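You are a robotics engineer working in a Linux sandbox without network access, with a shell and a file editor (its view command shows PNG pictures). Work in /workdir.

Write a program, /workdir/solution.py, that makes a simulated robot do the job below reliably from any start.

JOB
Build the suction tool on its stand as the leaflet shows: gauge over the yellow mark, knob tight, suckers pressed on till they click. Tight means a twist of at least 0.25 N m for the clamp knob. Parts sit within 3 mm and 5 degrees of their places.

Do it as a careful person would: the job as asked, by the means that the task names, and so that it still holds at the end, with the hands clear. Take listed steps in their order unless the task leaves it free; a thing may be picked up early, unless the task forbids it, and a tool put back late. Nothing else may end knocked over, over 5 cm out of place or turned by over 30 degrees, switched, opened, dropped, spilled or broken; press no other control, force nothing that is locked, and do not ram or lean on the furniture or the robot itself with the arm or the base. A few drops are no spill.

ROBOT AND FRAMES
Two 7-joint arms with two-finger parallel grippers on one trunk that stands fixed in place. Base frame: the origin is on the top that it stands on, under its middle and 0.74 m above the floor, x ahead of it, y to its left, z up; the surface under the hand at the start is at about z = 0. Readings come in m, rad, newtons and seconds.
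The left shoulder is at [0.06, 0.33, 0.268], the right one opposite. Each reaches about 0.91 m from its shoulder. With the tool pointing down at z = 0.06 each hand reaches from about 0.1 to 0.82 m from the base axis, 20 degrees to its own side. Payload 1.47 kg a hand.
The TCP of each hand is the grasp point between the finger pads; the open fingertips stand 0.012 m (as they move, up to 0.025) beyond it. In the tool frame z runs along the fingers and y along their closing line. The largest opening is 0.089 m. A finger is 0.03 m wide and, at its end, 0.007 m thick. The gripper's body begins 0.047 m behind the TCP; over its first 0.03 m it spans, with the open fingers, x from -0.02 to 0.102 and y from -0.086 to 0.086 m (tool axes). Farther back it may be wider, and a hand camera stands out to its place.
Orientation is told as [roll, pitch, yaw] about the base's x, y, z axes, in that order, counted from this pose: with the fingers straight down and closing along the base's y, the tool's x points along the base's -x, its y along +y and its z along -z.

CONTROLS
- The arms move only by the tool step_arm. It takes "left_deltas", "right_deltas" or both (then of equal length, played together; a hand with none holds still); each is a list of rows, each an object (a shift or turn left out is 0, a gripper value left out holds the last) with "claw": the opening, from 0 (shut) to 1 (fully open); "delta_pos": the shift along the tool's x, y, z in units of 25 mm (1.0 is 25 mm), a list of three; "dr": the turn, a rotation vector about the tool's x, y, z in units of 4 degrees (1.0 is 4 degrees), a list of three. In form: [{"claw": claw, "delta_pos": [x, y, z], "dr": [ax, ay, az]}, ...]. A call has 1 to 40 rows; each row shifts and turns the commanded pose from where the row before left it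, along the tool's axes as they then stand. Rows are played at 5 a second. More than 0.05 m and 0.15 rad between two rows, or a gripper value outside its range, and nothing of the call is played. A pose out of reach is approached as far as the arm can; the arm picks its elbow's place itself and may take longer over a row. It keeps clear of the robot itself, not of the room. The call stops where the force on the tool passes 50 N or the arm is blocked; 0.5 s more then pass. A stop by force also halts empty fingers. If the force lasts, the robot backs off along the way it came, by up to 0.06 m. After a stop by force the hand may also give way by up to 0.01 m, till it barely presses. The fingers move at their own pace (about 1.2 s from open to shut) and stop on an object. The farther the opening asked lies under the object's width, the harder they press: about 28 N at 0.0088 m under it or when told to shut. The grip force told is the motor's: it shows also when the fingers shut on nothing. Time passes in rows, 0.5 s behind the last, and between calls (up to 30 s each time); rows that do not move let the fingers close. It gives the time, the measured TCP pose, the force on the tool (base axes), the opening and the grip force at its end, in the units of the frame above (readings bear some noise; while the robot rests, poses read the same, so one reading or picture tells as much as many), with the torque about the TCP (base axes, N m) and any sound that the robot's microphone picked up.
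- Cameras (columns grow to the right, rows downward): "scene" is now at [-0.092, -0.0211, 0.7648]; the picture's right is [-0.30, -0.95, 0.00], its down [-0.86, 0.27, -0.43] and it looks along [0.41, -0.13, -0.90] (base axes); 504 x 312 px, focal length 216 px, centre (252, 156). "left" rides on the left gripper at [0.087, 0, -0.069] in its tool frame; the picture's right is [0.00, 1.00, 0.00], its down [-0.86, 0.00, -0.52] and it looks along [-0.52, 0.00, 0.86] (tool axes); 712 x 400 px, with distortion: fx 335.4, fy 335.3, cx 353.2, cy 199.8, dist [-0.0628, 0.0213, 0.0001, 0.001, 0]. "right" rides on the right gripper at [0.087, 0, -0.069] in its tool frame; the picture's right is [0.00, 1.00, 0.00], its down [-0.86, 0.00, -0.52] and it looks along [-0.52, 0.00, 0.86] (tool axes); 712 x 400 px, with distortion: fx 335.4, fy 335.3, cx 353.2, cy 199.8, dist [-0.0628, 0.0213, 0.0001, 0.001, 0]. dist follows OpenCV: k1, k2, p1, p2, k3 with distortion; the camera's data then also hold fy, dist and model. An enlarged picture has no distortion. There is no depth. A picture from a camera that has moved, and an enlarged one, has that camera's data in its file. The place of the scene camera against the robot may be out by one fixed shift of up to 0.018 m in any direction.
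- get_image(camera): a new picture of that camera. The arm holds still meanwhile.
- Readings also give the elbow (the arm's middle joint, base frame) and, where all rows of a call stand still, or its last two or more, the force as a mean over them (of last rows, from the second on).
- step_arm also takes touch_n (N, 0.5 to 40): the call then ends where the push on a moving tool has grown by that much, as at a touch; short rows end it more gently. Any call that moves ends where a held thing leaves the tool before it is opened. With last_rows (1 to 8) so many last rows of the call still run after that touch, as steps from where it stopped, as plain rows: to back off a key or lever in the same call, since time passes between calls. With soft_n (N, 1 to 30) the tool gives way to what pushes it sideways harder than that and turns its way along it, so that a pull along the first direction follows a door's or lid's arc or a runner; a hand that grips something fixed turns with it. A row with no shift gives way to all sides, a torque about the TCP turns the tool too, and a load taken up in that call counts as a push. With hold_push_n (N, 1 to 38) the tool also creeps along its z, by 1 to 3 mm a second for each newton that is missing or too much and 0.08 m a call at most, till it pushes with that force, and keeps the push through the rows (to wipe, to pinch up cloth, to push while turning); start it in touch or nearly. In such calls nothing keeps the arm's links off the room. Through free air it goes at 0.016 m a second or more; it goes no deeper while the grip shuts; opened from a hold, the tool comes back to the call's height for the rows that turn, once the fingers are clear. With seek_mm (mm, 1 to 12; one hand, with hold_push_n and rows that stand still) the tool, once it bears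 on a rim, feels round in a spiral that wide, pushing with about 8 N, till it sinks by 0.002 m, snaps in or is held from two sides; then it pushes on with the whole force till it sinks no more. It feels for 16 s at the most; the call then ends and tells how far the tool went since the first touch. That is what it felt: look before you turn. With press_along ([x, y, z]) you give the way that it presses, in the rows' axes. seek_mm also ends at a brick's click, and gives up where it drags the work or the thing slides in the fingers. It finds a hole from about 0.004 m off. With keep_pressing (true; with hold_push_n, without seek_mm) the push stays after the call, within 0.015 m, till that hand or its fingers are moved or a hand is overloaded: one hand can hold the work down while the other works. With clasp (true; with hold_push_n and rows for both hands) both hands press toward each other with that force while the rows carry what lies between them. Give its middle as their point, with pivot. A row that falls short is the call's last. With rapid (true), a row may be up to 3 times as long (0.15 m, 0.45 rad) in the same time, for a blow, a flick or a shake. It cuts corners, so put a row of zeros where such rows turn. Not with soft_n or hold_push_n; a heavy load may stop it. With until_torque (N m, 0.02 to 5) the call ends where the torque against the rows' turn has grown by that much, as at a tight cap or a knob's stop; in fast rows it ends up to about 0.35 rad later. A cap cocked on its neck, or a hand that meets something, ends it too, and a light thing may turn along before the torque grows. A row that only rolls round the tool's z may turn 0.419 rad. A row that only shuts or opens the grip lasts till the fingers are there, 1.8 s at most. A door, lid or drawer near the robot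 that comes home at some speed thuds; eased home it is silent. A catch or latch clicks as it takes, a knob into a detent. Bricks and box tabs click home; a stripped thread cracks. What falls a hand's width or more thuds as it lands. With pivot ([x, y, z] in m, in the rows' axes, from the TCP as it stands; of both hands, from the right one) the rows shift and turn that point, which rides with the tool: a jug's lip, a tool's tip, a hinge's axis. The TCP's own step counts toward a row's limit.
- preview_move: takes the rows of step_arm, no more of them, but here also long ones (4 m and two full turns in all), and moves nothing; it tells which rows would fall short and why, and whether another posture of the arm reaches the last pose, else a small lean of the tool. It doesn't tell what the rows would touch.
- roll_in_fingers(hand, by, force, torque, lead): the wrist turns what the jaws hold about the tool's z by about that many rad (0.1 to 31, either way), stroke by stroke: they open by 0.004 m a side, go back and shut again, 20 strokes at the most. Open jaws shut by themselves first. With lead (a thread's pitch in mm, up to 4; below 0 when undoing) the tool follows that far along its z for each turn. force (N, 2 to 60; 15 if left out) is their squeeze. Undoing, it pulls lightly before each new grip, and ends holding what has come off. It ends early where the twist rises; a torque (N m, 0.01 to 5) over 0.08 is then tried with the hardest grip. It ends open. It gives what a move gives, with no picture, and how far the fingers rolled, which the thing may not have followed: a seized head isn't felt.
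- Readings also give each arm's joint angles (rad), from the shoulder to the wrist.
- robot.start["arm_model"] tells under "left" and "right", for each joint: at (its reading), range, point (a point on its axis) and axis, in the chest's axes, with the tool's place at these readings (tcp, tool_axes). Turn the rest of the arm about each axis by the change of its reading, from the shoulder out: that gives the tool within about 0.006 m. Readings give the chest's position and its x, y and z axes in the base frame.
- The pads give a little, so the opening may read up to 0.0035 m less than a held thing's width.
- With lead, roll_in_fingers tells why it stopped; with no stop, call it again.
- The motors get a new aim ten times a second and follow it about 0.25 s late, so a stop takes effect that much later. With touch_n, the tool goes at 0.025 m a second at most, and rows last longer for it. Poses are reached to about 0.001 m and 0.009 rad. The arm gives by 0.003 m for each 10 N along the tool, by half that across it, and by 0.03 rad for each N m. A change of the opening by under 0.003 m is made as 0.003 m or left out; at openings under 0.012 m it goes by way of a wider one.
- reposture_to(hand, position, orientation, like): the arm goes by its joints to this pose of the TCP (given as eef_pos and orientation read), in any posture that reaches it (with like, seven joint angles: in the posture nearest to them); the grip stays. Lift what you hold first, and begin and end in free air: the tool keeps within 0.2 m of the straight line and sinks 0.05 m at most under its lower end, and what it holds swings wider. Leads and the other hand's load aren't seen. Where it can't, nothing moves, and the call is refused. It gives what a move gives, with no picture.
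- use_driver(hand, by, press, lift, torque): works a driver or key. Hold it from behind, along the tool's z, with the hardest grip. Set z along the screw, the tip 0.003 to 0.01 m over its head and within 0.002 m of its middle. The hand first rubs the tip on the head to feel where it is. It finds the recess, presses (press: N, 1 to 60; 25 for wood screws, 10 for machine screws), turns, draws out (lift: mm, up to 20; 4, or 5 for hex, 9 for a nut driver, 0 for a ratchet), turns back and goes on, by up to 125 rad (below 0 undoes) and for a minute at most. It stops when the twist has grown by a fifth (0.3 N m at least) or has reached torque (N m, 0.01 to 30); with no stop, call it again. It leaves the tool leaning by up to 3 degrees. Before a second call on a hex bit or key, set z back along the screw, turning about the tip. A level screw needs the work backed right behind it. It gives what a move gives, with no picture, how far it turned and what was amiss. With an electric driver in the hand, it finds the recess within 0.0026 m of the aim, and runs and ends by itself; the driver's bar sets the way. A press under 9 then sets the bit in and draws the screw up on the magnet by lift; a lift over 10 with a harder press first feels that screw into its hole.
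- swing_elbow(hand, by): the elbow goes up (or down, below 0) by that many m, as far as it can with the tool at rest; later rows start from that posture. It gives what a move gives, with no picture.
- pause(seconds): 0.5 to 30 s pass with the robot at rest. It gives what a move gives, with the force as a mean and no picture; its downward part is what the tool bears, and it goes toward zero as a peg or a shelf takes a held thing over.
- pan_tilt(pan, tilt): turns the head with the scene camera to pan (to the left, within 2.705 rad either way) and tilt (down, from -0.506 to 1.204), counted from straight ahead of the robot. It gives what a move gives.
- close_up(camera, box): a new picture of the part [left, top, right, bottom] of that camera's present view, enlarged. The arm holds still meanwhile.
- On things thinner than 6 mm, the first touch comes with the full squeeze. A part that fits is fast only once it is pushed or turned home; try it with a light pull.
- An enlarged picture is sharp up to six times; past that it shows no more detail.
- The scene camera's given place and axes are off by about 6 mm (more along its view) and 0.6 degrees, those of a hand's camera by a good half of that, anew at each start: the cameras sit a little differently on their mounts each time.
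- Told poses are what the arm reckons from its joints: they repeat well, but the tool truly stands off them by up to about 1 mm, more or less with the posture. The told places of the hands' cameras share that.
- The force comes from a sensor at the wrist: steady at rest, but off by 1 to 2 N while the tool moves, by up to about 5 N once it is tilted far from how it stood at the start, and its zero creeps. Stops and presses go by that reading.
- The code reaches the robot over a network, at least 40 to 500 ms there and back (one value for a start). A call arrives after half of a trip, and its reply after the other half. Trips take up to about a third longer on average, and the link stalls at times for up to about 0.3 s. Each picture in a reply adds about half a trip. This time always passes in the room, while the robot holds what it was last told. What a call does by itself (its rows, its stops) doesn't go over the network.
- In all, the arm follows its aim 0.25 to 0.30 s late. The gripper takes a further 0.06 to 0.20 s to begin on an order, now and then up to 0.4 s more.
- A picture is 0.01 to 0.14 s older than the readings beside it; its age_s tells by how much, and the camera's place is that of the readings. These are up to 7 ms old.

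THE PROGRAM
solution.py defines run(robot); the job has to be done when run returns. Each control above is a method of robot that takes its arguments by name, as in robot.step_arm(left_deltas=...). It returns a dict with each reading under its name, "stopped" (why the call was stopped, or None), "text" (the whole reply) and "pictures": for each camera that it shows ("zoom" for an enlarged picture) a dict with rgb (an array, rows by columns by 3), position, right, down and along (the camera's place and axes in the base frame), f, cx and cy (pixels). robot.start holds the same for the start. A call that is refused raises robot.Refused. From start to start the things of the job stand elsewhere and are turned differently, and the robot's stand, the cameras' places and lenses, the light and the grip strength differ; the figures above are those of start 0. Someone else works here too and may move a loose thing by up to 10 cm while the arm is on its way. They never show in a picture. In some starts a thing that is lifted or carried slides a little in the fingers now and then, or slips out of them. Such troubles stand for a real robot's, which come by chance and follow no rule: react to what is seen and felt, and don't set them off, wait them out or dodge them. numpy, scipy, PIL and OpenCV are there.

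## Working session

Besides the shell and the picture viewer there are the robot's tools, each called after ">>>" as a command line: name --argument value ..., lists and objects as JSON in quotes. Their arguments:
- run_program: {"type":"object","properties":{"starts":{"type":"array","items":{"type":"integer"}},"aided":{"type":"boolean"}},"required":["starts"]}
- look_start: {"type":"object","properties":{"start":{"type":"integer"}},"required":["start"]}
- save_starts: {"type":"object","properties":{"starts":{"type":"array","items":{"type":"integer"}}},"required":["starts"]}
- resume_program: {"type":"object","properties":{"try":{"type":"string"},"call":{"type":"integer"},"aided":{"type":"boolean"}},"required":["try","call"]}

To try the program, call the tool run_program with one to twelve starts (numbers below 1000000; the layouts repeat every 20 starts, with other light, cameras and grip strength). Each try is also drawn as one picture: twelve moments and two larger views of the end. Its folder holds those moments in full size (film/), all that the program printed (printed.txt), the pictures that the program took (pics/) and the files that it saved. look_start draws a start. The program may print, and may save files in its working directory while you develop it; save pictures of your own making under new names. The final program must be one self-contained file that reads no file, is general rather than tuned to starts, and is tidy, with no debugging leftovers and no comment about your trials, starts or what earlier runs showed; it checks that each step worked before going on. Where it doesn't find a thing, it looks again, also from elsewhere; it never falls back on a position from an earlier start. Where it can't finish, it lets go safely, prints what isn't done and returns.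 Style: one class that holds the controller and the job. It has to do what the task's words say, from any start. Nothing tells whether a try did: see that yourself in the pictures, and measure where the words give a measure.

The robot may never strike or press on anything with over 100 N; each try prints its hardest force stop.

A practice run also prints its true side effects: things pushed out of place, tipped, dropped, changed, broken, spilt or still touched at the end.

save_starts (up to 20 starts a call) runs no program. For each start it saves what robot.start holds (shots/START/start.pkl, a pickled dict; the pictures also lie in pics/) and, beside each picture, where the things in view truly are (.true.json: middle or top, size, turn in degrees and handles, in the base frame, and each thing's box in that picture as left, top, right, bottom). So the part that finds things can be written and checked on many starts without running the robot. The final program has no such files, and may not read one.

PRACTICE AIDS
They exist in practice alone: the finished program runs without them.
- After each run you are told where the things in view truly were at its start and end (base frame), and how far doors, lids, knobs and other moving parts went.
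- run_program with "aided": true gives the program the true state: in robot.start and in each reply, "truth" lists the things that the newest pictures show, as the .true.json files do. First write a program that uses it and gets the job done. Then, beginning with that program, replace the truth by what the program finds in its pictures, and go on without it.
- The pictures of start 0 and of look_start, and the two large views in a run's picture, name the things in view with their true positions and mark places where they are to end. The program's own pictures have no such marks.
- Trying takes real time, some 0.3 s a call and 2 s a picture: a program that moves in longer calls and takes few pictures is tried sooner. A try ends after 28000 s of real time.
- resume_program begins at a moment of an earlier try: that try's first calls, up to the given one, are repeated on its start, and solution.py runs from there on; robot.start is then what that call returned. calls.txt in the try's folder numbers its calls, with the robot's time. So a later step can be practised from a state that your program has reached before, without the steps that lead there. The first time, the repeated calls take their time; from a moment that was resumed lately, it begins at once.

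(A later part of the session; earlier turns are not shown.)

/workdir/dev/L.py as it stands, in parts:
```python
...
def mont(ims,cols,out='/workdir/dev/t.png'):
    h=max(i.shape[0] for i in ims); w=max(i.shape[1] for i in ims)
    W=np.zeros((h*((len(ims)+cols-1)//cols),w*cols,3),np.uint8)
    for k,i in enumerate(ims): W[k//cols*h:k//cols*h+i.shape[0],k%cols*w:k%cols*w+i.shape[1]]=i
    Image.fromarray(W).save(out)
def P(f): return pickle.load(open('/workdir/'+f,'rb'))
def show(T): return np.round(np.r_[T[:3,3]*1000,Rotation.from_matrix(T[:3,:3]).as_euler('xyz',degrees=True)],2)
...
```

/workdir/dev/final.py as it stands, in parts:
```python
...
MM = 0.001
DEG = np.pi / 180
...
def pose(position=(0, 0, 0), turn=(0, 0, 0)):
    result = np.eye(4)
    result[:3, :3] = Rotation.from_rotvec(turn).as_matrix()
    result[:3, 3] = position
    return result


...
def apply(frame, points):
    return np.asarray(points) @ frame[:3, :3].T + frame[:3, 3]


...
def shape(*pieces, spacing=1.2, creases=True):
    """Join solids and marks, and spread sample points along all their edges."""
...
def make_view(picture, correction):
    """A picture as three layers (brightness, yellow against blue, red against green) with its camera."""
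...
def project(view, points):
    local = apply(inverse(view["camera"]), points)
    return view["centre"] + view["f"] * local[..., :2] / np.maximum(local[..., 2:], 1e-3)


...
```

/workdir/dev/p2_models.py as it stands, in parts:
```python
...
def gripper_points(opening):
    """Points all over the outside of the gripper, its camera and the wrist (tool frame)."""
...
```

```bash
cd /workdir && cat dev/p5_job.py
```

```text
# ---------------------------------------------------------------- the job

HANDS = ("left", "right")
PARK = np.array([0.5, -0.25, 0.0, 0.95, 0.0, 2.44, 0.0])
HIGH = 0.34         # a TCP this high passes over the leaflet
STUD_TOP = 0.0985
HOVER = 0.008       # a part waits this far over the stud or nipple while it is lined up
TIGHT = 0.42        # N m, safely over what the knob needs
PITCH = 1.25        # mm, of the stud's thread

# width: across the pads; tips: the fingertips' height over the part's foot; asked: the opening that
# holds it; yaws: the tool's turns against the part that grip it; seat: its foot's height when fitted.
PARTS = {
    "block": {"width": 0.056, "tips": 0.004, "asked": 0.0, "yaws": np.arange(2) * np.pi, "seat": 0.050},
    "frame": {"width": 0.040, "tips": 0.0015, "asked": 0.0, "yaws": (np.arange(2) + 0.5) * np.pi, "seat": 0.074},
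    "knob": {"width": 0.040, "tips": 0.006, "asked": 0.0, "yaws": (np.arange(14) + 0.5) * np.pi / 7, "seat": 0.084},
    "sucker": {"width": 0.030, "tips": 0.010, "asked": 0.024, "yaws": np.arange(24) * np.pi / 12, "seat": 0.088},
}


def glide(start, end, step=0.03, turn=0.12, rotation=None):
    """Poses on the straight way from start to end, a row apart."""
    rotation = turn_between(start, end) if rotation is None else rotation
    count = int(max(1, np.ceil(distance(start, end) / step), np.ceil(np.linalg.norm(rotation) / turn)))
    return [moved(start, (end - start)[:3, 3] * k / count, rotation * k / count) for k in range(1, count + 1)]


def at_height(frame, z):
    return moved(frame, (0, 0, z - frame[2, 3]))


class Builder:
    """Drives both arms and builds the suction tool. A step that goes wrong raises RuntimeError."""

    def __init__(self, robot):
        self.robot = robot
        self.state = dict(robot.start)
        self.sounds = []
        self.chest = pose(self.state["chest position"])
        self.chest[:3, :3] = np.transpose(self.state["chest axes"])
        self.arms = {hand: {key: np.array(value) for key, value in robot.start["arm_model"][hand].items()}
                     for hand in HANDS}
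        self.lenses = dict(robot.start["pictures"])
        self.mounts = {hand: inverse(self.tool(hand)) @ make_view(self.lenses[hand], np.eye(4))["told"]
                       for hand in HANDS}
        self.corrections = {camera: np.eye(4) for camera in (*HANDS, "scene")}
        self.parked = set()
        self.stand = None
        self.stand_for = {}     # the stand's pose as each arm reckons it
        self.leaflet = None
        self.loose = []         # (kind, pose) of the parts that lie about
        self.fitted = []        # (kind, pose) of the parts on the stand

    # ------------------------------------------------------------ readings and plain moves

    def call(self, control, **arguments):
        try:
            reply = getattr(self.robot, control)(**arguments)
        except self.robot.Refused as refusal:
            raise RuntimeError(f"{control} was refused: {refusal}") from refusal
        self.state.update(reply)
        self.sounds += [line for line in reply["text"].splitlines() if line.startswith("heard")]
        return reply

    def tool(self, hand):
        turn = Rotation.from_euler("xyz", self.state[f"{hand}_orientation"]).as_rotvec()
        return pose(self.state[f"{hand}_eef_pos"], turn) @ DOWN

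    def opening(self, hand):
        return self.state[f"{hand}_width"]

    def joints(self, hand):
        return np.array(self.state[f"{hand}_joint angles"])

    def rows(self, hand, poses):
        steps = [inverse(a) @ b for a, b in zip([self.tool(hand), *poses], poses)]
        return [{"delta_pos": (step[:3, 3] / 0.025).tolist(),
                 "dr": (turn_between(np.eye(4), step) / (4 * DEG)).tolist()} for step in steps]

    def play(self, hand, rows, **options):
        """Gives why the rows were stopped, or None. A part that leaves the fingers is an error."""
        self.parked.discard(hand)
        for first in range(0, len(rows), 40):
            stopped = self.call("step_arm", **{f"{hand}_deltas": rows[first:first + 40]}, **options)["stopped"]
            if stopped and "left the tool" in stopped:
                raise RuntimeError("the part slipped out of the fingers")
            if stopped:
                return stopped
        return None

    def follow(self, hand, poses):
        stopped = self.play(hand, self.rows(hand, poses))
        if stopped or distance(self.tool(hand), poses[-1]) > 0.015:
            raise RuntimeError(f"the {hand} arm fell short: {stopped or 'out of reach'}")

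    def move(self, hand, goal, step=0.02):
        self.follow(hand, glide(self.tool(hand), goal, step, 0.08))

    def settle(self, hand, goal):
        """Move to the pose, and take up what the joints' friction leaves over."""
        for _ in range(3):
            self.move(hand, goal, 0.01)
            if np.hypot(*(self.tool(hand) - goal)[:2, 3]) < 0.35 * MM:
                break

    def feel(self, hand, goal, force, step=0.002, **options):
        """Move until the push has grown by the force; tells whether it did."""
        poses = glide(self.tool(hand), goal, step)
        return self.play(hand, self.rows(hand, poses), touch_n=force, **options) is not None

    def grip(self, hand, opening):
        self.call("step_arm", **{f"{hand}_deltas": [{"claw": min(1.0, opening / 0.0887)}, {}, {}]})

    def reposture(self, hand, goal, like):
        self.call("reposture_to", hand=hand, position=goal[:3, 3].tolist(), like=like.tolist(),
                  orientation=Rotation.from_matrix((goal @ DOWN)[:3, :3]).as_euler("xyz").tolist())

    # ------------------------------------------------------------ the arm's model

    def forward(self, hand, joints):
        """The tool's pose, and each joint's point and axis."""
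        arm, frame, points, axes = self.arms[hand], self.chest, [], []
        for point, axis, angle in zip(arm["point"], arm["axis"], joints - arm["at"]):
            points.append(apply(frame, point))
            axes.append(frame[:3, :3] @ axis)
            link = np.eye(4)
            link[:3, :3] = cv2.Rodrigues(axis * angle)[0]
            link[:3, 3] = point - link[:3, :3] @ point
            frame = frame @ link
        end = np.eye(4)
        end[:3] = np.column_stack([*arm["tool_axes"], arm["tcp"]])
        return frame @ end, np.array(points), np.array(axes)

    def solve(self, hand, goal, joints, rounds=8):
        """Joint angles near the given ones that reach the pose, or None."""
        low, high = self.arms[hand]["range"].T
        for _ in range(rounds):
            tool, points, axes = self.forward(hand, joints)
            error = np.r_[(goal - tool)[:3, 3], 0.3 * turn_between(tool, goal)]
            if np.abs(error).max() < 0.5 * MM:
                return joints
            slope = np.vstack([np.cross(axes, tool[:3, 3] - points).T, 0.3 * axes.T])
            for _ in range(2):
                step = slope.T @ np.linalg.solve(slope @ slope.T + 1e-4 * np.eye(6), error)
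                slope[:, ((joints >= high) & (step > 0)) | ((joints <= low) & (step < 0))] = 0
            joints = np.clip(joints + step * min(1, 0.4 / np.abs(step).max()), low, high)
        return None

    def bearing(self, hand, goal):
        """The pose's distance and direction from the shoulder, and the wrist's turn from mid range."""
        x, y, _ = goal[:3, 3] - apply(self.chest, self.arms[hand]["point"][0])
        return np.hypot(x, y), np.arctan2(y, x), wrap(np.arctan2(-goal[0, 1], goal[1, 1]) + np.pi - np.arctan2(y, x))

    def posture(self, hand, goal):
        """The plain elbow-up posture for a pose, or None."""
        _, direction, wrist = self.bearing(hand, goal)
        first, last = np.sign(self.arms[hand]["axis"][[0, 6], 2])
        return self.solve(hand, goal, np.array([first * direction, 0, 0, 1.9, 0, 1.25, last * wrist]), 40)

    def strain(self, hand, goal):
        """How awkward a pose is for an arm: 0 in the middle of its range."""
        reach, _, wrist = self.bearing(hand, goal)
        return max(0, 0.27 - reach) * 30 + max(0, reach - 0.55) * 15 + max(0, abs(wrist) - 2.2) * 1.5

    # ------------------------------------------------------------ keeping clear of things

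    def things(self, loose=True):
        parts = [*self.fitted, *(self.loose if loose else [])]
        known = [(STAND, self.stand), (LEAFLET, self.leaflet), *((SHAPES[kind], place) for kind, place in parts)]
        return [(model, place) for model, place in known if place is not None]

    def room(self, hand, poses, points):
        """The least gap that these points of the tool keep to anything, over the poses."""
        other = HANDS[hand == "left"]
        return clearance(np.vstack([apply(frame, points) for frame in poses]),
                         [*self.things(), (POSTS, np.eye(4)), (PARKED[other], np.eye(4))])

    def track(self, hand, poses, joints):
        """The joint angles after following the poses, or None where the arm can't or would hit something."""
        links = []
        for frame in poses:
            joints = self.solve(hand, frame, joints)
            if joints is None or abs(joints[2]) > 1.1:
                return None
            points = self.forward(hand, joints)[1]
            links += [np.linspace(points[3], points[4], 8), points[6:]]
        near = [(LEAFLET, self.leaflet)] * (self.leaflet is not None) + [(PARKED[HANDS[hand == "left"]], np.eye(4))]
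        return joints if clearance(np.vstack(links), near, 0.07) > 0.06 else None

    def route(self, hand, start, end, joints, points, heights):
        """A clear way (up or down, across, up or down), as its poses and the last joint angles; or None."""
        vias = [[]] + [[(0.32, y)] for y in (0.0, -0.2, 0.2)]
        if self.leaflet is not None:
            vias += [[apply(self.leaflet, (0.16, y, 0))[:2]] for y in (-0.32, 0.32)]
        short = turn_between(start, end)
        rotations = [short] + [short * (1 - 2 * np.pi / np.linalg.norm(short))] * bool(abs(short[2]) > 0.5)
        for via, height, rotation in itertools.product(vias, heights, rotations):
            stops = np.array([start[:2, 3], *via, end[:2, 3]])
            lengths = np.r_[0, np.cumsum(np.linalg.norm(np.diff(stops, axis=0), axis=1) + 1e-6)]
            count = int(max(lengths[-1] / 0.025, np.linalg.norm(rotation) / 0.09) * 1.25) + 2
            shares = np.cumsum(np.minimum(np.minimum(np.arange(1, count + 1), np.arange(count, 0, -1)), count / 5))
            across = [moved(start, (*(np.interp(share * lengths[-1], lengths, axis) - axis[0] for axis in stops.T),
                                    height - start[2, 3]), rotation * share) for share in shares / shares[-1]]
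            ends = glide(start, at_height(start, height), 0.02), glide(across[-1], end, 0.02)
            if self.room(hand, across, points) > 0.012 and self.room(hand, [*ends[0], *ends[1]], points) > 0.001:
                poses = [*ends[0], *across, *ends[1]]
                final = self.track(hand, poses, joints)
                if final is not None:
                    return poses, final
        return None

    def staging(self, hand, like):
        """Where an arm comes down to from its parked pose, with the wrist turned as for a given pose."""
        shoulder = apply(self.chest, self.arms[hand]["point"][0])
        direction = -0.5 * np.sign(shoulder[1])
        wrist = np.clip(self.bearing(hand, like)[2], -2.8, 2.8)
        return level(*shoulder[:2], HIGH, direction) @ level(0.28, 0, 0, wrist + np.pi) @ DOWN

    def way_to(self, hand, goal, from_park):
        start = self.staging(hand, goal) if from_park else self.tool(hand)
        joints = self.posture(hand, start) if from_park else self.joints(hand)
        low, high = sorted((start[2, 3], goal[2, 3]))
        heights = [high, *(z for z in (0.24, 0.17, low, HIGH) if z >= low and z != high)]
        return self.route(hand, start, goal, joints, gripper_points(0.0887), heights)

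    def travel(self, hand, goal):
        """Take the empty hand to a pose, with the other arm parked."""
        self.park(HANDS[hand == "left"])
        way = None if hand in self.parked else self.way_to(hand, goal, False)
        if way is None:
            if self.way_to(hand, goal, True) is None:
                raise RuntimeError("there is no clear way for the hand")
            self.park(hand)
            start = self.staging(hand, goal)
            self.parked.discard(hand)
            self.reposture(hand, start, self.posture(hand, start))
            way = self.way_to(hand, goal, False)
        if way is None:
            raise RuntimeError("there is no clear way for the hand")
        self.follow(hand, way[0])

    def park(self, hand):
        """Put the arm up over its shoulder, out of the scene camera's view and the other arm's way."""
        if hand in self.parked:
            return
        start = self.tool(hand)
        way = self.stand is not None and self.way_to(hand, self.staging(hand, start), False)
        self.play(hand, self.rows(hand, way[0] if way else glide(start, at_height(start, 0.45))))
        self.reposture(hand, self.forward(hand, PARK)[0], PARK)
        self.grip(hand, 0.0887)
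        self.parked.add(hand)

    # ------------------------------------------------------------ looking

    def look(self, hand, point, radius):
        """An enlarged view from the hand's camera that takes in this much round a point."""
        lens = self.lenses[hand]
        size = np.array(lens["rgb"].shape[1::-1])
        local = apply(inverse(self.tool(hand) @ self.mounts[hand] @ self.corrections[hand]), point)
        half = size / 2 * np.clip(2 * radius * lens["f"] / local[2] / size[1], 0.2, 1)
        middle = np.clip((lens["cx"], lens["cy"]) + lens["f"] * local[:2] / local[2], half, size - half)
        reply = self.call("close_up", camera=hand, box=np.r_[middle - half, middle + half].round().astype(int).tolist())
        return make_view(reply["pictures"]["zoom"], self.corrections[hand])

    def own_fingers(self, hand):
        return fingers(self.opening(hand)), self.tool(hand)

    def overview(self, pan=0.0, tilt=1.05):
        for hand in HANDS:
            self.park(hand)
        self.call("pan_tilt", pan=pan, tilt=tilt)
        tiles = [self.call("close_up", camera="scene", box=[left, top, left + 168, top + 104])["pictures"]["zoom"]
                 for top in (56, 150) for left in (88, 248)]
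        return make_view(stitched(tiles), self.corrections["scene"])

    def find_workplace(self):
        """Find the stand and the leaflet, and true up all three cameras on the stand."""
        for pan, tilt in ((0, 1.05), (0, 0.85), (0.6, 1.0), (-0.6, 1.0)):
            view = self.overview(pan, tilt)
            self.stand, self.leaflet = find_stand(view), find_leaflet(view)
            if self.stand is not None and self.leaflet is not None:
                break
        else:
            raise RuntimeError("the stand and its leaflet were not found")
< truncated lines 286-320 >
..., values[8])
        self.stand = next(iter(self.stand_for.values()))

    def note_parts(self, view, hiding=()):
        """Bring the list of loose parts up to date; what the view can't show stays on it."""
        known = [*self.things(loose=False), *hiding]
        found, hidden = find_parts(view, known), covered(view, known)
        for kind, place in self.loose:
            pixels = project(view, apply(place, SHAPES[kind]["corners"]))
            shown = in_picture(view, pixels).all() and not hidden[tuple(pixels.astype(int).T[::-1])].any()
            again = [at for other, at in found if other == kind and (kind != "sucker" or distance(at, place) < 0.025)]
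            if not shown and not again:
                found.append((kind, place))
        self.loose = found

    def search_for(self, kind):
        """Survey the bench, from further places as long as no such part shows."""
        for pan, tilt in ((0, 1.05), (0.6, 1.1), (-0.6, 1.1)):
            self.note_parts(self.overview(pan, tilt))
            if any(other == kind for other, _ in self.loose):
                return
        raise RuntimeError(f"no loose {kind} was found")

    # ------------------------------------------------------------ picking a part up

    def seats(self, hand, kind):
        """Where a part of this kind may go."""
        stand = self.stand_for[hand]
        if kind != "sucker":
            return [stand @ level(0, 0, PARTS[kind]["seat"], yaw) for yaw in ((0, np.pi) if kind == "frame" else (0,))]
        frame = dict(self.fitted)["frame"]
        nipples = [at_height(frame @ level(x * MM, y * MM, 0, 0), PARTS[kind]["seat"]) for x, y in NIPPLES]
        return [seat for seat in nipples
                if all(other != kind or distance(seat, place) > 0.01 for other, place in self.fitted)]

    @staticmethod
    def grasp_on(kind, place, yaw):
        part = PARTS[kind]
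        return place @ level(0, 0, part["tips"] + fingertip(part["width"]), yaw) @ DOWN

    @staticmethod
    def load(kind, held):
        """Points all over the gripper and the part that it holds."""
        return np.vstack([gripper_points(PARTS[kind]["width"]), apply(held, SHAPES[kind]["point"][::12])])

    def way_to_seat(self, hand, kind, start, joints, held, seat):
        hover = at_height(seat, STUD_TOP + HOVER) @ inverse(held)
        heights = [max(start[2, 3], hover[2, 3]) + lift for lift in (0.02, 0.07)] + [HIGH]
        return self.route(hand, start, hover, joints, self.load(kind, held), heights)

    def plan(self, kind):
        """Choose the part, the hand, the grip and the seat that leave the most room; takes the part off the list."""
        part, options = PARTS[kind], []
        open_hand, easing = gripper_points(part["width"] + 0.024), gripper_points(part["width"] + 0.012)
        everything = self.loose
        for hand in self.stand_for:
            drops = []
            self.loose = everything
            for seat, yaw in itertools.product(self.seats(hand, kind), part["yaws"]):
                tool = self.grasp_on(kind, seat, yaw)
                gap = self.room(hand, [tool], easing[easing[:, 2] < 0])
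                if gap > 0.003:
                    drops.append((self.strain(hand, tool) + 0.02 / gap, seat, tool))
            for index, (other, place) in enumerate(everything):
                self.loose = everything[:index] + everything[index + 1:]
                for yaw in part["yaws"] if other == kind else []:
                    grasp = self.grasp_on(kind, place, yaw)
                    gap = self.room(hand, [grasp], open_hand)
                    cost = self.strain(hand, grasp) + 0.03 / max(gap, 1e-4) - 2 / (1 + 20 * distance(place, self.stand))
                    for drop_cost, seat, tool in drops if gap > 0.002 else []:
                        held = inverse(grasp) @ place
                        twist = np.linalg.norm(turn_between(tool @ held, seat))
                        if kind in ("knob", "sucker") or twist < 0.5:
                            swing = abs(self.bearing(hand, grasp)[2] - self.bearing(hand, tool)[2])
                            options.append((cost + drop_cost + 0.15 * swing, hand, index, grasp, tool @ held))
        tried = set()
        for _, hand, index, grasp, seat in sorted(options, key=lambda option: option[0]):
            key = hand, index, round(yaw_of(grasp), 2)
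            if key in tried:
                continue
            tried.add(key)
            place = everything[index][1]
            self.loose = everything[:index] + everything[index + 1:]
            if self.posture(hand, grasp) is None:
                continue
            way = self.way_to(hand, moved(grasp, 0.09 * UP), True)
            joints = way and self.track(hand, glide(way[0][-1], grasp), way[1])
            if joints is not None and self.way_to_seat(hand, kind, grasp, joints, inverse(grasp) @ place, seat):
                return hand, place, grasp, seat
        self.loose = everything
        raise RuntimeError(f"no hand can get at the {kind}")

    def sight(self, hand, kind, place, reach):
        """Measure a loose part that lies within reach mm of where it is expected."""
        model = SHAPES[kind]
        size = np.linalg.norm(np.ptp(model["corners"], axis=0)[:2]) / 2
        view = self.look(hand, apply(place, (0, 0, 0.012)), size + reach * MM)
        turns = [0] if kind == "sucker" else np.arange(-0.5, 0.51, 0.25) * reach * DEG
        found, share = best_fit(view, model, [moved(place, turn=turn * UP) for turn in turns], reach,
                                [*self.things(), self.own_fingers(hand)],
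                                spread=(5, 5, 1, 0.3, 0.3, 0 if kind == "sucker" else 8))
        if share < 0.45:
            raise RuntimeError(f"the {kind} is not where it was seen")
        return level(*found[:2, 3], place[2, 3], yaw_of(found))

    def pick(self, hand, kind, place, grasp):
        """Take the part, following it by sight all the way down; gives its pose in the tool's frame."""
        part, held = PARTS[kind], inverse(grasp) @ place
        self.travel(hand, moved(grasp, 0.09 * UP))
        self.grip(hand, part["width"] + 0.024)
        place = self.sight(hand, kind, place, 20)
        for _ in range(4):
            self.move(hand, moved(place @ inverse(held), 0.035 * UP))
            place, before = self.sight(hand, kind, place, 12), place
            if distance(place, before) < 2 * MM:
                break
        grasp = place @ inverse(held)
        if self.room(hand, [grasp], gripper_points(self.opening(hand))) < 0.001:
            raise RuntimeError(f"the {kind} lies too close to something for this grip")
        self.settle(hand, moved(grasp, 0.03 * UP))
        if self.feel(hand, grasp, 6, 0.004):
            raise RuntimeError(f"the fingers met something on their way down to the {kind}")
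        place = self.sight(hand, kind, place, 6)
        if distance(place @ inverse(held), self.tool(hand)) > 4 * MM:
            raise RuntimeError(f"the {kind} moved away from the fingers")
        self.grip(hand, part["asked"])
        self.check_hold(hand, kind)
        held = moved(held, ((inverse(self.tool(hand)) @ place - held)[:3, 3]) * (1, 0, 1))
        self.move(hand, moved(self.tool(hand), 0.012 * UP), 0.004)
        return held

    def check_hold(self, hand, kind):
        part = PARTS[kind]
        least = part["asked"] - 0.002 if part["asked"] else part["width"] - 0.005
        if not least < self.opening(hand) < part["width"] + 0.004 or self.state[f"{hand}_grasp_force"] < 3:
            raise RuntimeError(f"the fingers don't hold the {kind}")

    # ------------------------------------------------------------ fitting it

    def in_hand(self, hand, kind, held):
        """Measure how the part sits in the fingers; gives that and the part as it now looks."""
        self.check_hold(hand, kind)
        tool, others = self.tool(hand), [self.own_fingers(hand)]
        model = sucker(min(1.0, self.opening(hand) / 0.0295)) if kind == "sucker" else SHAPES[kind]
        place = tool @ held
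        if kind == "sucker":
            place = tool @ moved(DOWN, held[:3, 3], np.cross(-UP, held[:3, 2]))
        view = self.look(hand, apply(place, (0, 0, 0.012)), {"sucker": 0.03, "frame": 0.1}.get(kind, 0.04))
        guesses = [moved(place, -drop * MM * UP, tool[:3, 1] * pitch * DEG + UP * yaw * DEG)
                   for drop in (0, 4, 8) for pitch in (0, -8, 8) for yaw in ((0, -17, 17) if kind == "knob" else (0,))]
        spread = (4, 1, 4, 1, 6, {"knob": 15, "sucker": 0}.get(kind, 1.5))
        results = [fit(view, model, guess, spread, others, 1.5, tool[:3, :3])
                   for guess in (place, search(view, model, guesses, 6, others))]
        place, share = max(results, key=lambda result: result[1])
        if share < 0.3:
            raise RuntimeError(f"the {kind} doesn't sit properly in the fingers")
        return inverse(tool) @ place, (model, place)

    def line_up(self, hand, kind, held, seat):
        """Measure the held part and what it goes on from the same spot; gives its hold and its seat."""
        held, part = self.in_hand(hand, kind, held)
        model, base = (SHAPES["frame"], dict(self.fitted)["frame"]) if kind == "sucker" else (STAND, self.stand_for[hand])
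        others = [thing for thing in self.things() if thing[0] is not model] + [part, self.own_fingers(hand)]
        view = self.look(hand, seat[:3, 3] - 0.02 * UP, 0.06 if kind == "sucker" else 0.1)
        found, share = fit(view, model, base, (0.7, 0.7, 0.7, 0.1, 0.1, 0.3), others, 1.0)
        point = apply(found @ inverse(base), seat[:3, 3]) if share > 0.4 else seat[:3, 3]
        return held, level(*point, yaw_of(part[1] if kind in ("knob", "sucker") else seat))

    def insert(self, hand, kind, held, seat):
        """Lower the part over the stud or nipple until it bears; gives its hold and its seat."""
        slack = {"knob": 0.0105, "sucker": 0.004}.get(kind, 0.002)
        for attempt in range(4):
            self.move(hand, at_height(seat, STUD_TOP + HOVER) @ inverse(held), 0.005)
            held, aim = self.line_up(hand, kind, held, seat)
            self.settle(hand, at_height(aim, STUD_TOP + 0.003) @ inverse(held))
            goal = moved(aim, -0.003 * UP) @ inverse(held)
            self.feel(hand, goal, 5)
            if attempt and (self.tool(hand) @ held - aim)[2, 3] > slack:
                self.play(hand, [{}] * 5, hold_push_n=10, seek_mm=4)
                self.feel(hand, at_height(self.tool(hand), goal[2, 3]), 5)
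            if (self.tool(hand) @ held - aim)[2, 3] < slack:
                return held, aim
            self.move(hand, at_height(self.tool(hand) @ held, STUD_TOP + HOVER) @ inverse(held), 0.005)
        raise RuntimeError(f"the {kind} would not go on")

    def release(self, hand, kind):
        self.grip(hand, PARTS[kind]["width"] + 0.014)
        self.move(hand, at_height(self.tool(hand), 0.16), 0.01)

    def tighten(self, hand, seat):
        """Run the knob down the stud until the twist is reached."""
        self.grip(hand, 0.050)
        self.settle(hand, level(*seat[:2, 3], self.tool(hand)[2, 3], yaw_of(self.tool(hand) @ DOWN)) @ DOWN)
        for _ in range(6):
            stopped = self.call("roll_in_fingers", hand=hand, by=31, force=15, torque=TIGHT, lead=PITCH)["stopped"]
            if stopped and "torque asked" in stopped:
                return
        raise RuntimeError("the knob did not come tight")

    def clicked(self):
        return any("snap" in sound or "click" in sound for sound in self.sounds)

    def press_home(self, hand, seat):
        """Press the sucker until it clicks: in the grip, then with the shut fingertips."""
        self.feel(hand, moved(self.tool(hand), -0.008 * UP), 24, 0.001)
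        self.release(hand, "sucker")
        for force in (32, 40):
            if self.clicked():
                return
            self.grip(hand, 0.0)
            top = level(*seat[:2, 3], seat[2, 3] + 0.029 + fingertip(0.0), yaw_of(self.tool(hand) @ DOWN)) @ DOWN
            self.settle(hand, moved(top, 0.006 * UP))
            self.feel(hand, moved(top, -0.016 * UP), force, 0.001)
            self.move(hand, at_height(top, 0.16), 0.005)
        if not self.clicked():
            raise RuntimeError("a sucker did not click")

    def inspect(self, hand, kind, seat):
        """Measure the part that was let go on its seat; gives its pose."""
        self.grip(hand, 0.0887)
        view = self.look(hand, apply(seat, (0, 0, 0.012)), {"frame": 0.09, "block": 0.05}.get(kind, 0.035))
        turns = np.arange(0, 51, 5) if kind == "knob" else [0]
        guesses = [moved(seat, rise * MM * UP, turn * DEG * UP) for turn in turns for rise in (0, 4, 8)]
        place, share = best_fit(view, SHAPES[kind], guesses, 2, [*self.things(), self.own_fingers(hand)],
                                spread=(1, 1, 3, 1, 1, 0 if kind == "sucker" else 4))
        if share < 0.4 or distance(place, seat) > 2.5 * MM or tilt_of(place) > 4 * DEG:
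            raise RuntimeError(f"the {kind} is not on its seat")
        return level(*place[:2, 3], seat[2, 3], yaw_of(place))

    def fit_part(self, kind):
        self.search_for(kind)
        hand, place, grasp, seat = self.plan(kind)
        held = self.pick(hand, kind, place, grasp)
        way = self.way_to_seat(hand, kind, self.tool(hand), self.joints(hand), held, seat)
        if way is None:
            raise RuntimeError(f"there is no clear way to the {kind}'s seat")
        self.follow(hand, way[0])
        self.sounds.clear()
        held, seat = self.insert(hand, kind, held, seat)
        if kind == "sucker":
            self.press_home(hand, seat)
        else:
            if kind == "knob":
                self.tighten(hand, seat)
            self.release(hand, kind)
        self.fitted.append((kind, self.inspect(hand, kind, seat)))

    def let_go(self):
        for hand in HANDS:
            if hand not in self.parked:
                self.grip(hand, self.opening(hand) + 0.015)
                self.play(hand, self.rows(hand, glide(self.tool(hand), moved(self.tool(hand), 0.05 * UP), 0.01)))
                self.park(hand)

    def build(self):
        steps = ["block", "frame", "knob"] + ["sucker"] * len(NIPPLES)
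        try:
            self.find_workplace()
            setbacks = 0
            while len(self.fitted) < len(steps) and setbacks < 6:
                try:
                    self.fit_part(steps[len(self.fitted)])
                    setbacks = 0
                except RuntimeError as setback:
                    print(f"Setback: {setback}.")
                    setbacks += 1
                    self.let_go()
        except RuntimeError as failure:
            print(f"Giving up: {failure}.")
        self.let_go()
        left = steps[len(self.fitted):]
        print(f"Not fitted: {', '.join(left)}." if left else "The suction tool is built.")


def run(robot):
    Builder(robot).build()
```

```bash
cd /workdir && cat dev/p6_dev.py dev/L.py dev/tplan.py dev/mk.sh dev/e5.py
```

```text
# ======== dev wrapper
import time as _time, pickle as _pk, traceback as _tb
_LOG=open('log.txt','w'); _REC=[]
def _log(*a): print(*a,file=_LOG,flush=True)
def _show(T): return '['+' '.join(f'{x:.1f}' for x in np.r_[T[:3,3]*1000,Rotation.from_matrix(T[:3,:3]).as_euler('xyz',degrees=True)])+']'
def _fmt(x):
    if isinstance(x,np.ndarray) and x.shape==(4,4): return _show(x)
    if isinstance(x,np.ndarray): return str(np.round(x,3).tolist()) if x.size<9 else '..'
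    if isinstance(x,(tuple,list)): return '('+','.join(_fmt(y) for y in x[:8])+')'
    if isinstance(x,dict): return '{}'
    if isinstance(x,float): return f'{x:.4g}'
    return str(x)
_NAMES={id(v):k for k,v in {**SHAPES,'stand':STAND,'leaflet':LEAFLET}.items()}
_fit=fit; _cur={}
def fit(view,model,guess,spread,others=(),*a,**k):
    r=_fit(view,model,guess,spread,others,*a,**k)
    if _cur.get('cam')!='scene' and _cur.get('in')!='note_parts':
        _log(f"      fit {_NAMES.get(id(model),'squashed')} pic{_cur.get('n')} {_show(r[0])} d={np.round((r[0]-guess)[:3,3]*1000,1).tolist()} share {r[1]:.2f}")
        _REC.append(dict(n=_cur.get('n'),where=_cur.get('in'),name=_NAMES.get(id(model),'squashed'),guess=guess,place=r[0],share=r[1],camera=view['camera'],spread=spread,
            others=[(_NAMES.get(id(m)),p) for m,p in others],width=_cur['b'].opening(_cur['cam']),tool=_cur['b'].tool(_cur['cam']),truth=_cur.get('truth')))
    return r
class Dev(Builder):
    n=0
    def call(self,control,**k):
        _cur['b']=self; self.n+=1
        try: r=super().call(control,**k)
        except RuntimeError as e: _log('   REFUSED',e); raise
        if control=='close_up':
            _cur.update(cam=k['camera'],n=self.n,truth=r.get('truth')); self.truth=r.get('truth'); return r
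        h=k.get('hand') or next((x for x in HANDS if x+'_deltas' in k),None)
        if h:
            ex=[l[:160] for l in r['text'].split('\n') if not l.startswith(('left','right','chest','head','time','stopped','truth'))]
            op={a:b for a,b in k.items() if not a.endswith('deltas') and a not in('position','orientation','like','hand')}
            _log(f"   #{self.n} {control[:4]} {h[0]} t={r.get('time')} n={len(k.get(h+'_deltas',[]))} {op or ''} {_show(self.tool(h)@DOWN)} F={r[h+'_force']} T={r[h+'_wrist_torque']} w={r[h+'_width']}/{r[h+'_grasp_force']} q3,7={r[h+'_joint angles'][2]},{r[h+'_joint angles'][6]}",(r['stopped'] or '')[:90],*ex)
        return r
def _wrap(name):
    f=getattr(Builder,name)
    def g(self,*a,**k):
        old=_cur.get('in'); _cur['in']=name; t=_time.process_time()
        if name in ('fit_part','pick','insert','tighten','press_home','calibrate','let_go'): _log('>>',name,_fmt(a[:2]))
        try: r=f(self,*a,**k)
        except RuntimeError as e: _log('!!',name,e); raise
        finally: _cur['in']=old
        extra=''
        if name in('in_hand','sight','inspect') and getattr(self,'truth',None):
            pl=r[1][1] if name=='in_hand' else r
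            c=apply(pl,{'block':(-.003,0,.012),'frame':(0,0,.012),'knob':(0,0,.0105),'sucker':(0,0,.0145)}[a[1]])
            ts=[t_ for t_ in self.truth if a[1] in t_['name']]
            if ts:
                t_=min(ts,key=lambda t_:np.linalg.norm(c-t_['centre'])); extra=f"ERR {np.round((c-t_['centre'])*1000,1).tolist()} tilt {np.degrees(tilt_of(pl)):.1f} true tilt {t_['tilt']}"
        if name=='note_parts': extra=' '.join(f"{k_[:2]}({p[0,3]*1000:.0f},{p[1,3]*1000:.0f},{np.degrees(tilt_of(p)):.0f})" for k_,p in self.loose)
        if name=='calibrate': extra=_fmt((self.corrections[a[0]],self.stand_for.get(a[0])))
        _log('<<',name,_fmt(r) if r is not None else '',extra,f'cpu {_time.process_time()-t:.1f}')
        return r
    setattr(Dev,name,g)
for _n in ('fit_part','pick','insert','tighten','press_home','calibrate','let_go','plan','in_hand','sight','inspect','line_up','note_parts')+tuple(globals().get('_EXTRA',())):
    if hasattr(Builder,_n): _wrap(_n)
def run(robot):
    try: Dev(robot).build()
    except Exception: _log(_tb.format_exc()); raise
    finally: _pk.dump(_REC,open('rec.pkl','wb')); _LOG.close()
import pickle,types,glob,time
from PIL import Image
for f in ('p1_geo','p2_models','p3_fit','p4_find'): exec(open(f'/workdir/dev/{f}.py').read())
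def NS(d): return types.SimpleNamespace(**d)
def overlay(pic,view,items,scale=2,others=()):
    im=cv2.resize(pic['rgb'],None,fx=scale,fy=scale,interpolation=cv2.INTER_CUBIC)
    for m,pl in items:
        e=visible_edges(view,m,pl,[o for o in list(items)+list(others) if o[0] is not m])
        px=(project(view,apply(pl,e['point']))+.5)*scale-.5
        for p,o in zip(px,e['outline']):
            cv2.circle(im,(int(p[0]*16),int(p[1]*16)),16,(0,255,0) if o else (255,0,255),-1,cv2.LINE_AA,4)
    return im
def mont(ims,cols,out='/workdir/dev/t.png'):
    h=max(i.shape[0] for i in ims); w=max(i.shape[1] for i in ims)
    W=np.zeros((h*((len(ims)+cols-1)//cols),w*cols,3),np.uint8)
    for k,i in enumerate(ims): W[k//cols*h:k//cols*h+i.shape[0],k%cols*w:k%cols*w+i.shape[1]]=i
    Image.fromarray(W).save(out)
def P(f): return pickle.load(open('/workdir/'+f,'rb'))
def show(T): return np.round(np.r_[T[:3,3]*1000,Rotation.from_matrix(T[:3,:3]).as_euler('xyz',degrees=True)],2)
np.set_printoptions(suppress=True,linewidth=160)
exec(open('/workdir/dev/L.py').read()); exec(open('/workdir/dev/p5_job.py').read())
lay=P('dev/layouts.pkl')
for i in range(20):
    r=types.SimpleNamespace(start=P(f'shots/{i}/start.pkl')); b=Builder(r); L=lay[i]; sh=pose((*-L['shift'],0))
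    b.stand=sh@L['S']; b.leaflet=sh@L['L']; b.loose=[(k,sh@p) for k,p in L['parts']]; b.stand_for={h:b.stand for h in HANDS}; b.parked=set(HANDS)
    out=[]; t=time.time()
    for kind in ['block','frame','knob']+['sucker']*4:
        try: h,pl,g,seat=b.plan(kind)
        except RuntimeError as e: out.append('FAIL '+str([show(p)[:2].round().tolist() for k,p in b.loose if k==kind])); break
        gap=b.room(h,[g],gripper_points(PARTS[kind]['width']+.024)); B=b.bearing(h,g); B2=b.bearing(h,seat@inverse(pl)@g)
        out.append(f'{kind[0]}{h[0]} r{B[0]*100:.0f} g{gap*1000:.0f} w{np.degrees(B[2]):.0f}>{np.degrees(B2[2]):.0f}'); b.fitted.append((kind,seat))
    print(i,' | '.join(out),round(time.time()-t))
cd /workdir; cat dev/p1_geo.py dev/p2_models.py dev/p3_fit.py dev/p4_find.py dev/p5_job.py > dev/final.py
if [ "$1" = final ]; then cp dev/final.py solution.py; else cat dev/final.py dev/p6_dev.py > solution.py; fi
python3 -m py_compile solution.py
def run(robot):
    b=Builder(robot); out=[]
    for h in HANDS: b.park(h)
    def cam_pose(p,along):
        along=unit(np.array(along,float)); right=unit(np.cross(UP,along)); down=np.cross(along,right)
        C=np.eye(4); C[:3]=np.c_[right,down,along,p]; return C@inverse(b.mounts['left'])
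    def rep(h,g):
        q=b.posture(h,g); b.reposture(h,g,q if q is not None else b.joints(h))
    def snap(name):
        r=robot.close_up(camera='left',box=[156,0,556,400])['pictures']['zoom']; out.append((name,r,b.tool('right'),b.opening('right'),b.joints('right')))
    rep('left',cam_pose((0.33,0.2,0.36),(0,-1,0)))
    for yaw,ws in ((0.0,(0.0887,)),(np.pi/2,(0.0887,0.05))):
        g=level(0.33,-0.22,0.26,yaw+np.pi)@DOWN
        rep('right',g)
        for w in ws: b.grip('right',w); snap('g')
    b.parked.clear(); b.park('right')
    rep('left',cam_pose((0.27,0.08,0.25),(-0.21,-0.41,-0.1))); snap('base')
    rep('left',cam_pose((0.3,0.1,0.25),(-0.3,-0.1,-0.1))); snap('pole')
    import pickle; pickle.dump(out,open('g.pkl','wb'))
```

```bash
cd /workdir && sed -n 283,324p dev/p5_job.py; cat > dev/t.py <<'E'
exec(open('/workdir/dev/L.py').read())
g=P('runs/021_start0/g.pkl')
corr=pose(np.array([0.24,3.02,1.23])*MM,np.array([-0.01,-0.03,0.09])*DEG)
ims=[]
for name,pic,tool,w,q in g[:3]:
    v=make_view(pic,corr); im=pic['rgb'].copy(); print(im.shape,show(tool),w,show(v['camera']))
    pts=project(v,apply(tool,gripper_points(w)))
    for p in pts: cv2.circle(im,(int(p[0]),int(p[1])),1,(0,255,0),-1)
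    ims.append(im)
mont(ims,3)
E
python3 dev/t.py
```

```text
                break
        else:
            raise RuntimeError("the stand and its leaflet were not found")
        seen = self.stand
        for hand in sorted(HANDS, key=lambda hand: self.bearing(hand, seen)[0]):
            self.calibrate(hand)
        if not self.stand_for:
            raise RuntimeError("neither hand could measure the stand")
        shift = pose((self.stand - seen)[:3, 3])
        self.corrections["scene"] = inverse(view["told"]) @ shift @ view["told"]
        self.leaflet = shift @ self.leaflet

    def calibrate(self, hand):
        """Look at the stand from several sides, and solve for its pose and the camera's true seat."""
        reach, direction, _ = self.bearing(hand, self.stand)
        marks, seen = np.array([(x, y, z) for x in (-1, 1) for y in (-1, 1) for z in (0, 1.5)]) * 0.04, []
        for wrist, height in zip(np.array([-150, -90, -30, 30, 90, 150]) * DEG, itertools.cycle((0.17, 0.145))):
            spot = level(*self.stand[:2, 3], height, direction) @ pose((min(0, 0.64 - reach), 0, 0))
            try:
                self.travel(hand, spot @ level(0, 0, 0, wrist + np.pi) @ DOWN)
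            except RuntimeError:
                continue
            view = self.look(hand, apply(self.stand, (0, 0, 0.04)), 0.1)
            guesses = [moved(self.stand, turn=turn * DEG * UP) for turn in (-3, 0, 3)]
            place, share = best_fit(view, STAND, guesses, 30, [self.own_fingers(hand)], 1.2, (5, 5, 8, 1, 1, 3))
            if share > 0.5:
                seen.append((view["told"], apply(inverse(view["told"]) @ place, marks)))
        if len(seen) < 3:
            return

        def misfit(values):
            stand = apply(level(*values[6:8], 0, values[8]), marks)
            gaps = [apply(told @ pose(values[:3], values[3:6]), points) - stand for told, points in seen]
            return np.r_[np.ravel(gaps) / (0.7 * MM), values[:3] / (5 * MM), values[3:6] / (0.4 * DEG)]

        values = least_squares(misfit, [0] * 6 + [*self.stand[:2, 3], yaw_of(self.stand)], loss="soft_l1").x
        self.corrections[hand] = pose(values[:3], values[3:6])
        self.stand_for[hand] = level(*values[6:8], 0, values[8])
        self.stand = next(iter(self.stand_for.values()))

    def note_parts(self, view, hiding=()):
        """Bring the list of loose parts up to date; what the view can't show stays on it."""
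(398, 712, 3) [ 329.9  -219.7   259.9   179.77    0.     -0.09] 0.0887 [330.34 198.37 362.82  90.02  -0.16   0.06]
(398, 712, 3) [ 330.   -219.6   259.7   179.83    0.11   89.93] 0.0887 [330.44 198.37 362.82  90.02  -0.16   0.06]
(398, 712, 3) [ 330.   -219.6   259.7   179.83    0.11   89.93] 0.05 [330.44 198.37 362.82  90.02  -0.16   0.06]
```

View /workdir/dev/t.png

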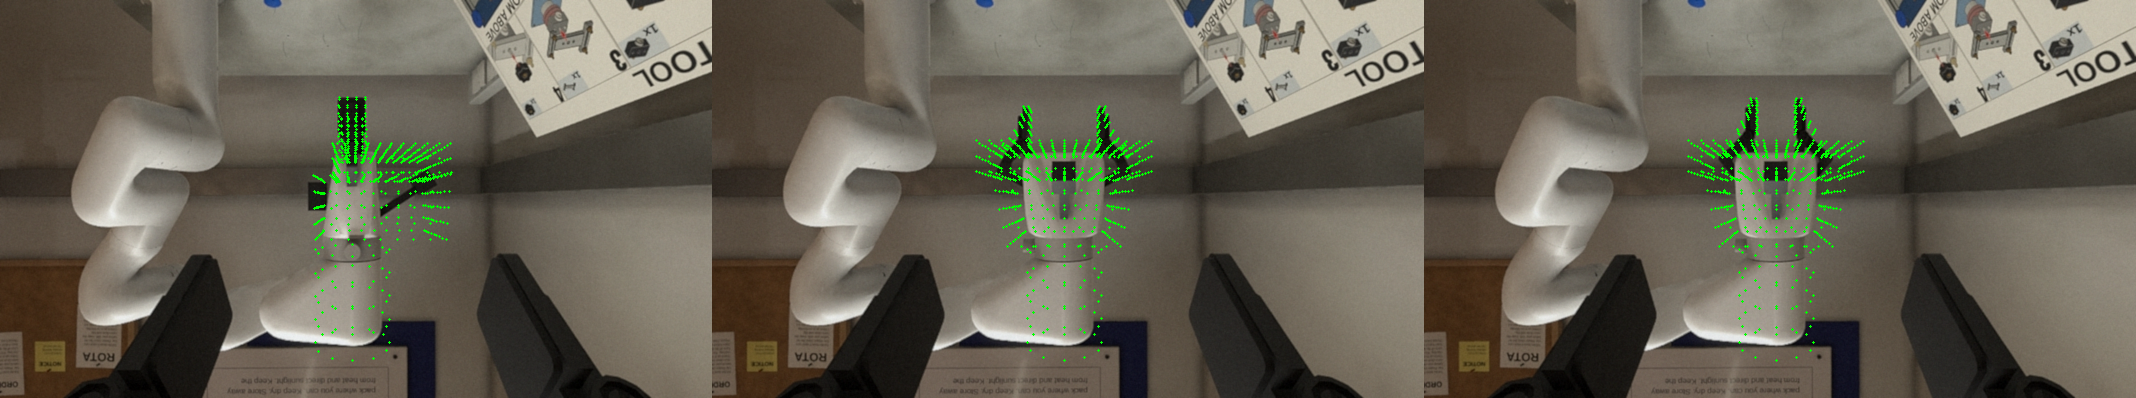

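```bash
cd /workdir && cat > dev/t.py <<'E'
exec(open('/workdir/dev/L.py').read())
g=P('runs/021_start0/g.pkl')
corr=pose(np.array([0.24,3.02,1.23])*MM,np.array([-0.01,-0.03,0.09])*DEG)
ims=[]
for k,(name,pic,tool,w,q) in enumerate(g[:3]):
    v=make_view(pic,corr)
    S=3
    a,z=np.meshgrid(np.arange(-110,120,1/S),np.arange(-200,40,1/S))
    pts=np.stack([a,0*a,z] if k==0 else [0*a,a,z],-1)*MM
    px=project(v,apply(tool,pts)).astype(np.float32)
    im=cv2.remap(pic['rgb'],px,None,cv2.INTER_CUBIC)
    im=(255*(im/255.)**0.6).astype(np.uint8)
    for t in range(-100,120,20):
        x=int((t+110)*S); cv2.line(im,(x,0),(x,im.shape[0]),(0,200,0),1); cv2.putText(im,str(t),(x+2,12),0,0.4,(255,255,0))
    for t in range(-200,40,20):
        y=int((t+200)*S); cv2.line(im,(0,y),(im.shape[1],y),(0,200,0),1); cv2.putText(im,str(t),(2,y-2),0,0.4,(255,255,0))
    ims.append(im)
mont(ims,3)
mont([g[3][1]['rgb'],g[4][1]['rgb']],2,'/workdir/dev/t2.png')
E
python3 dev/t.py
```

```text
(no output)
```

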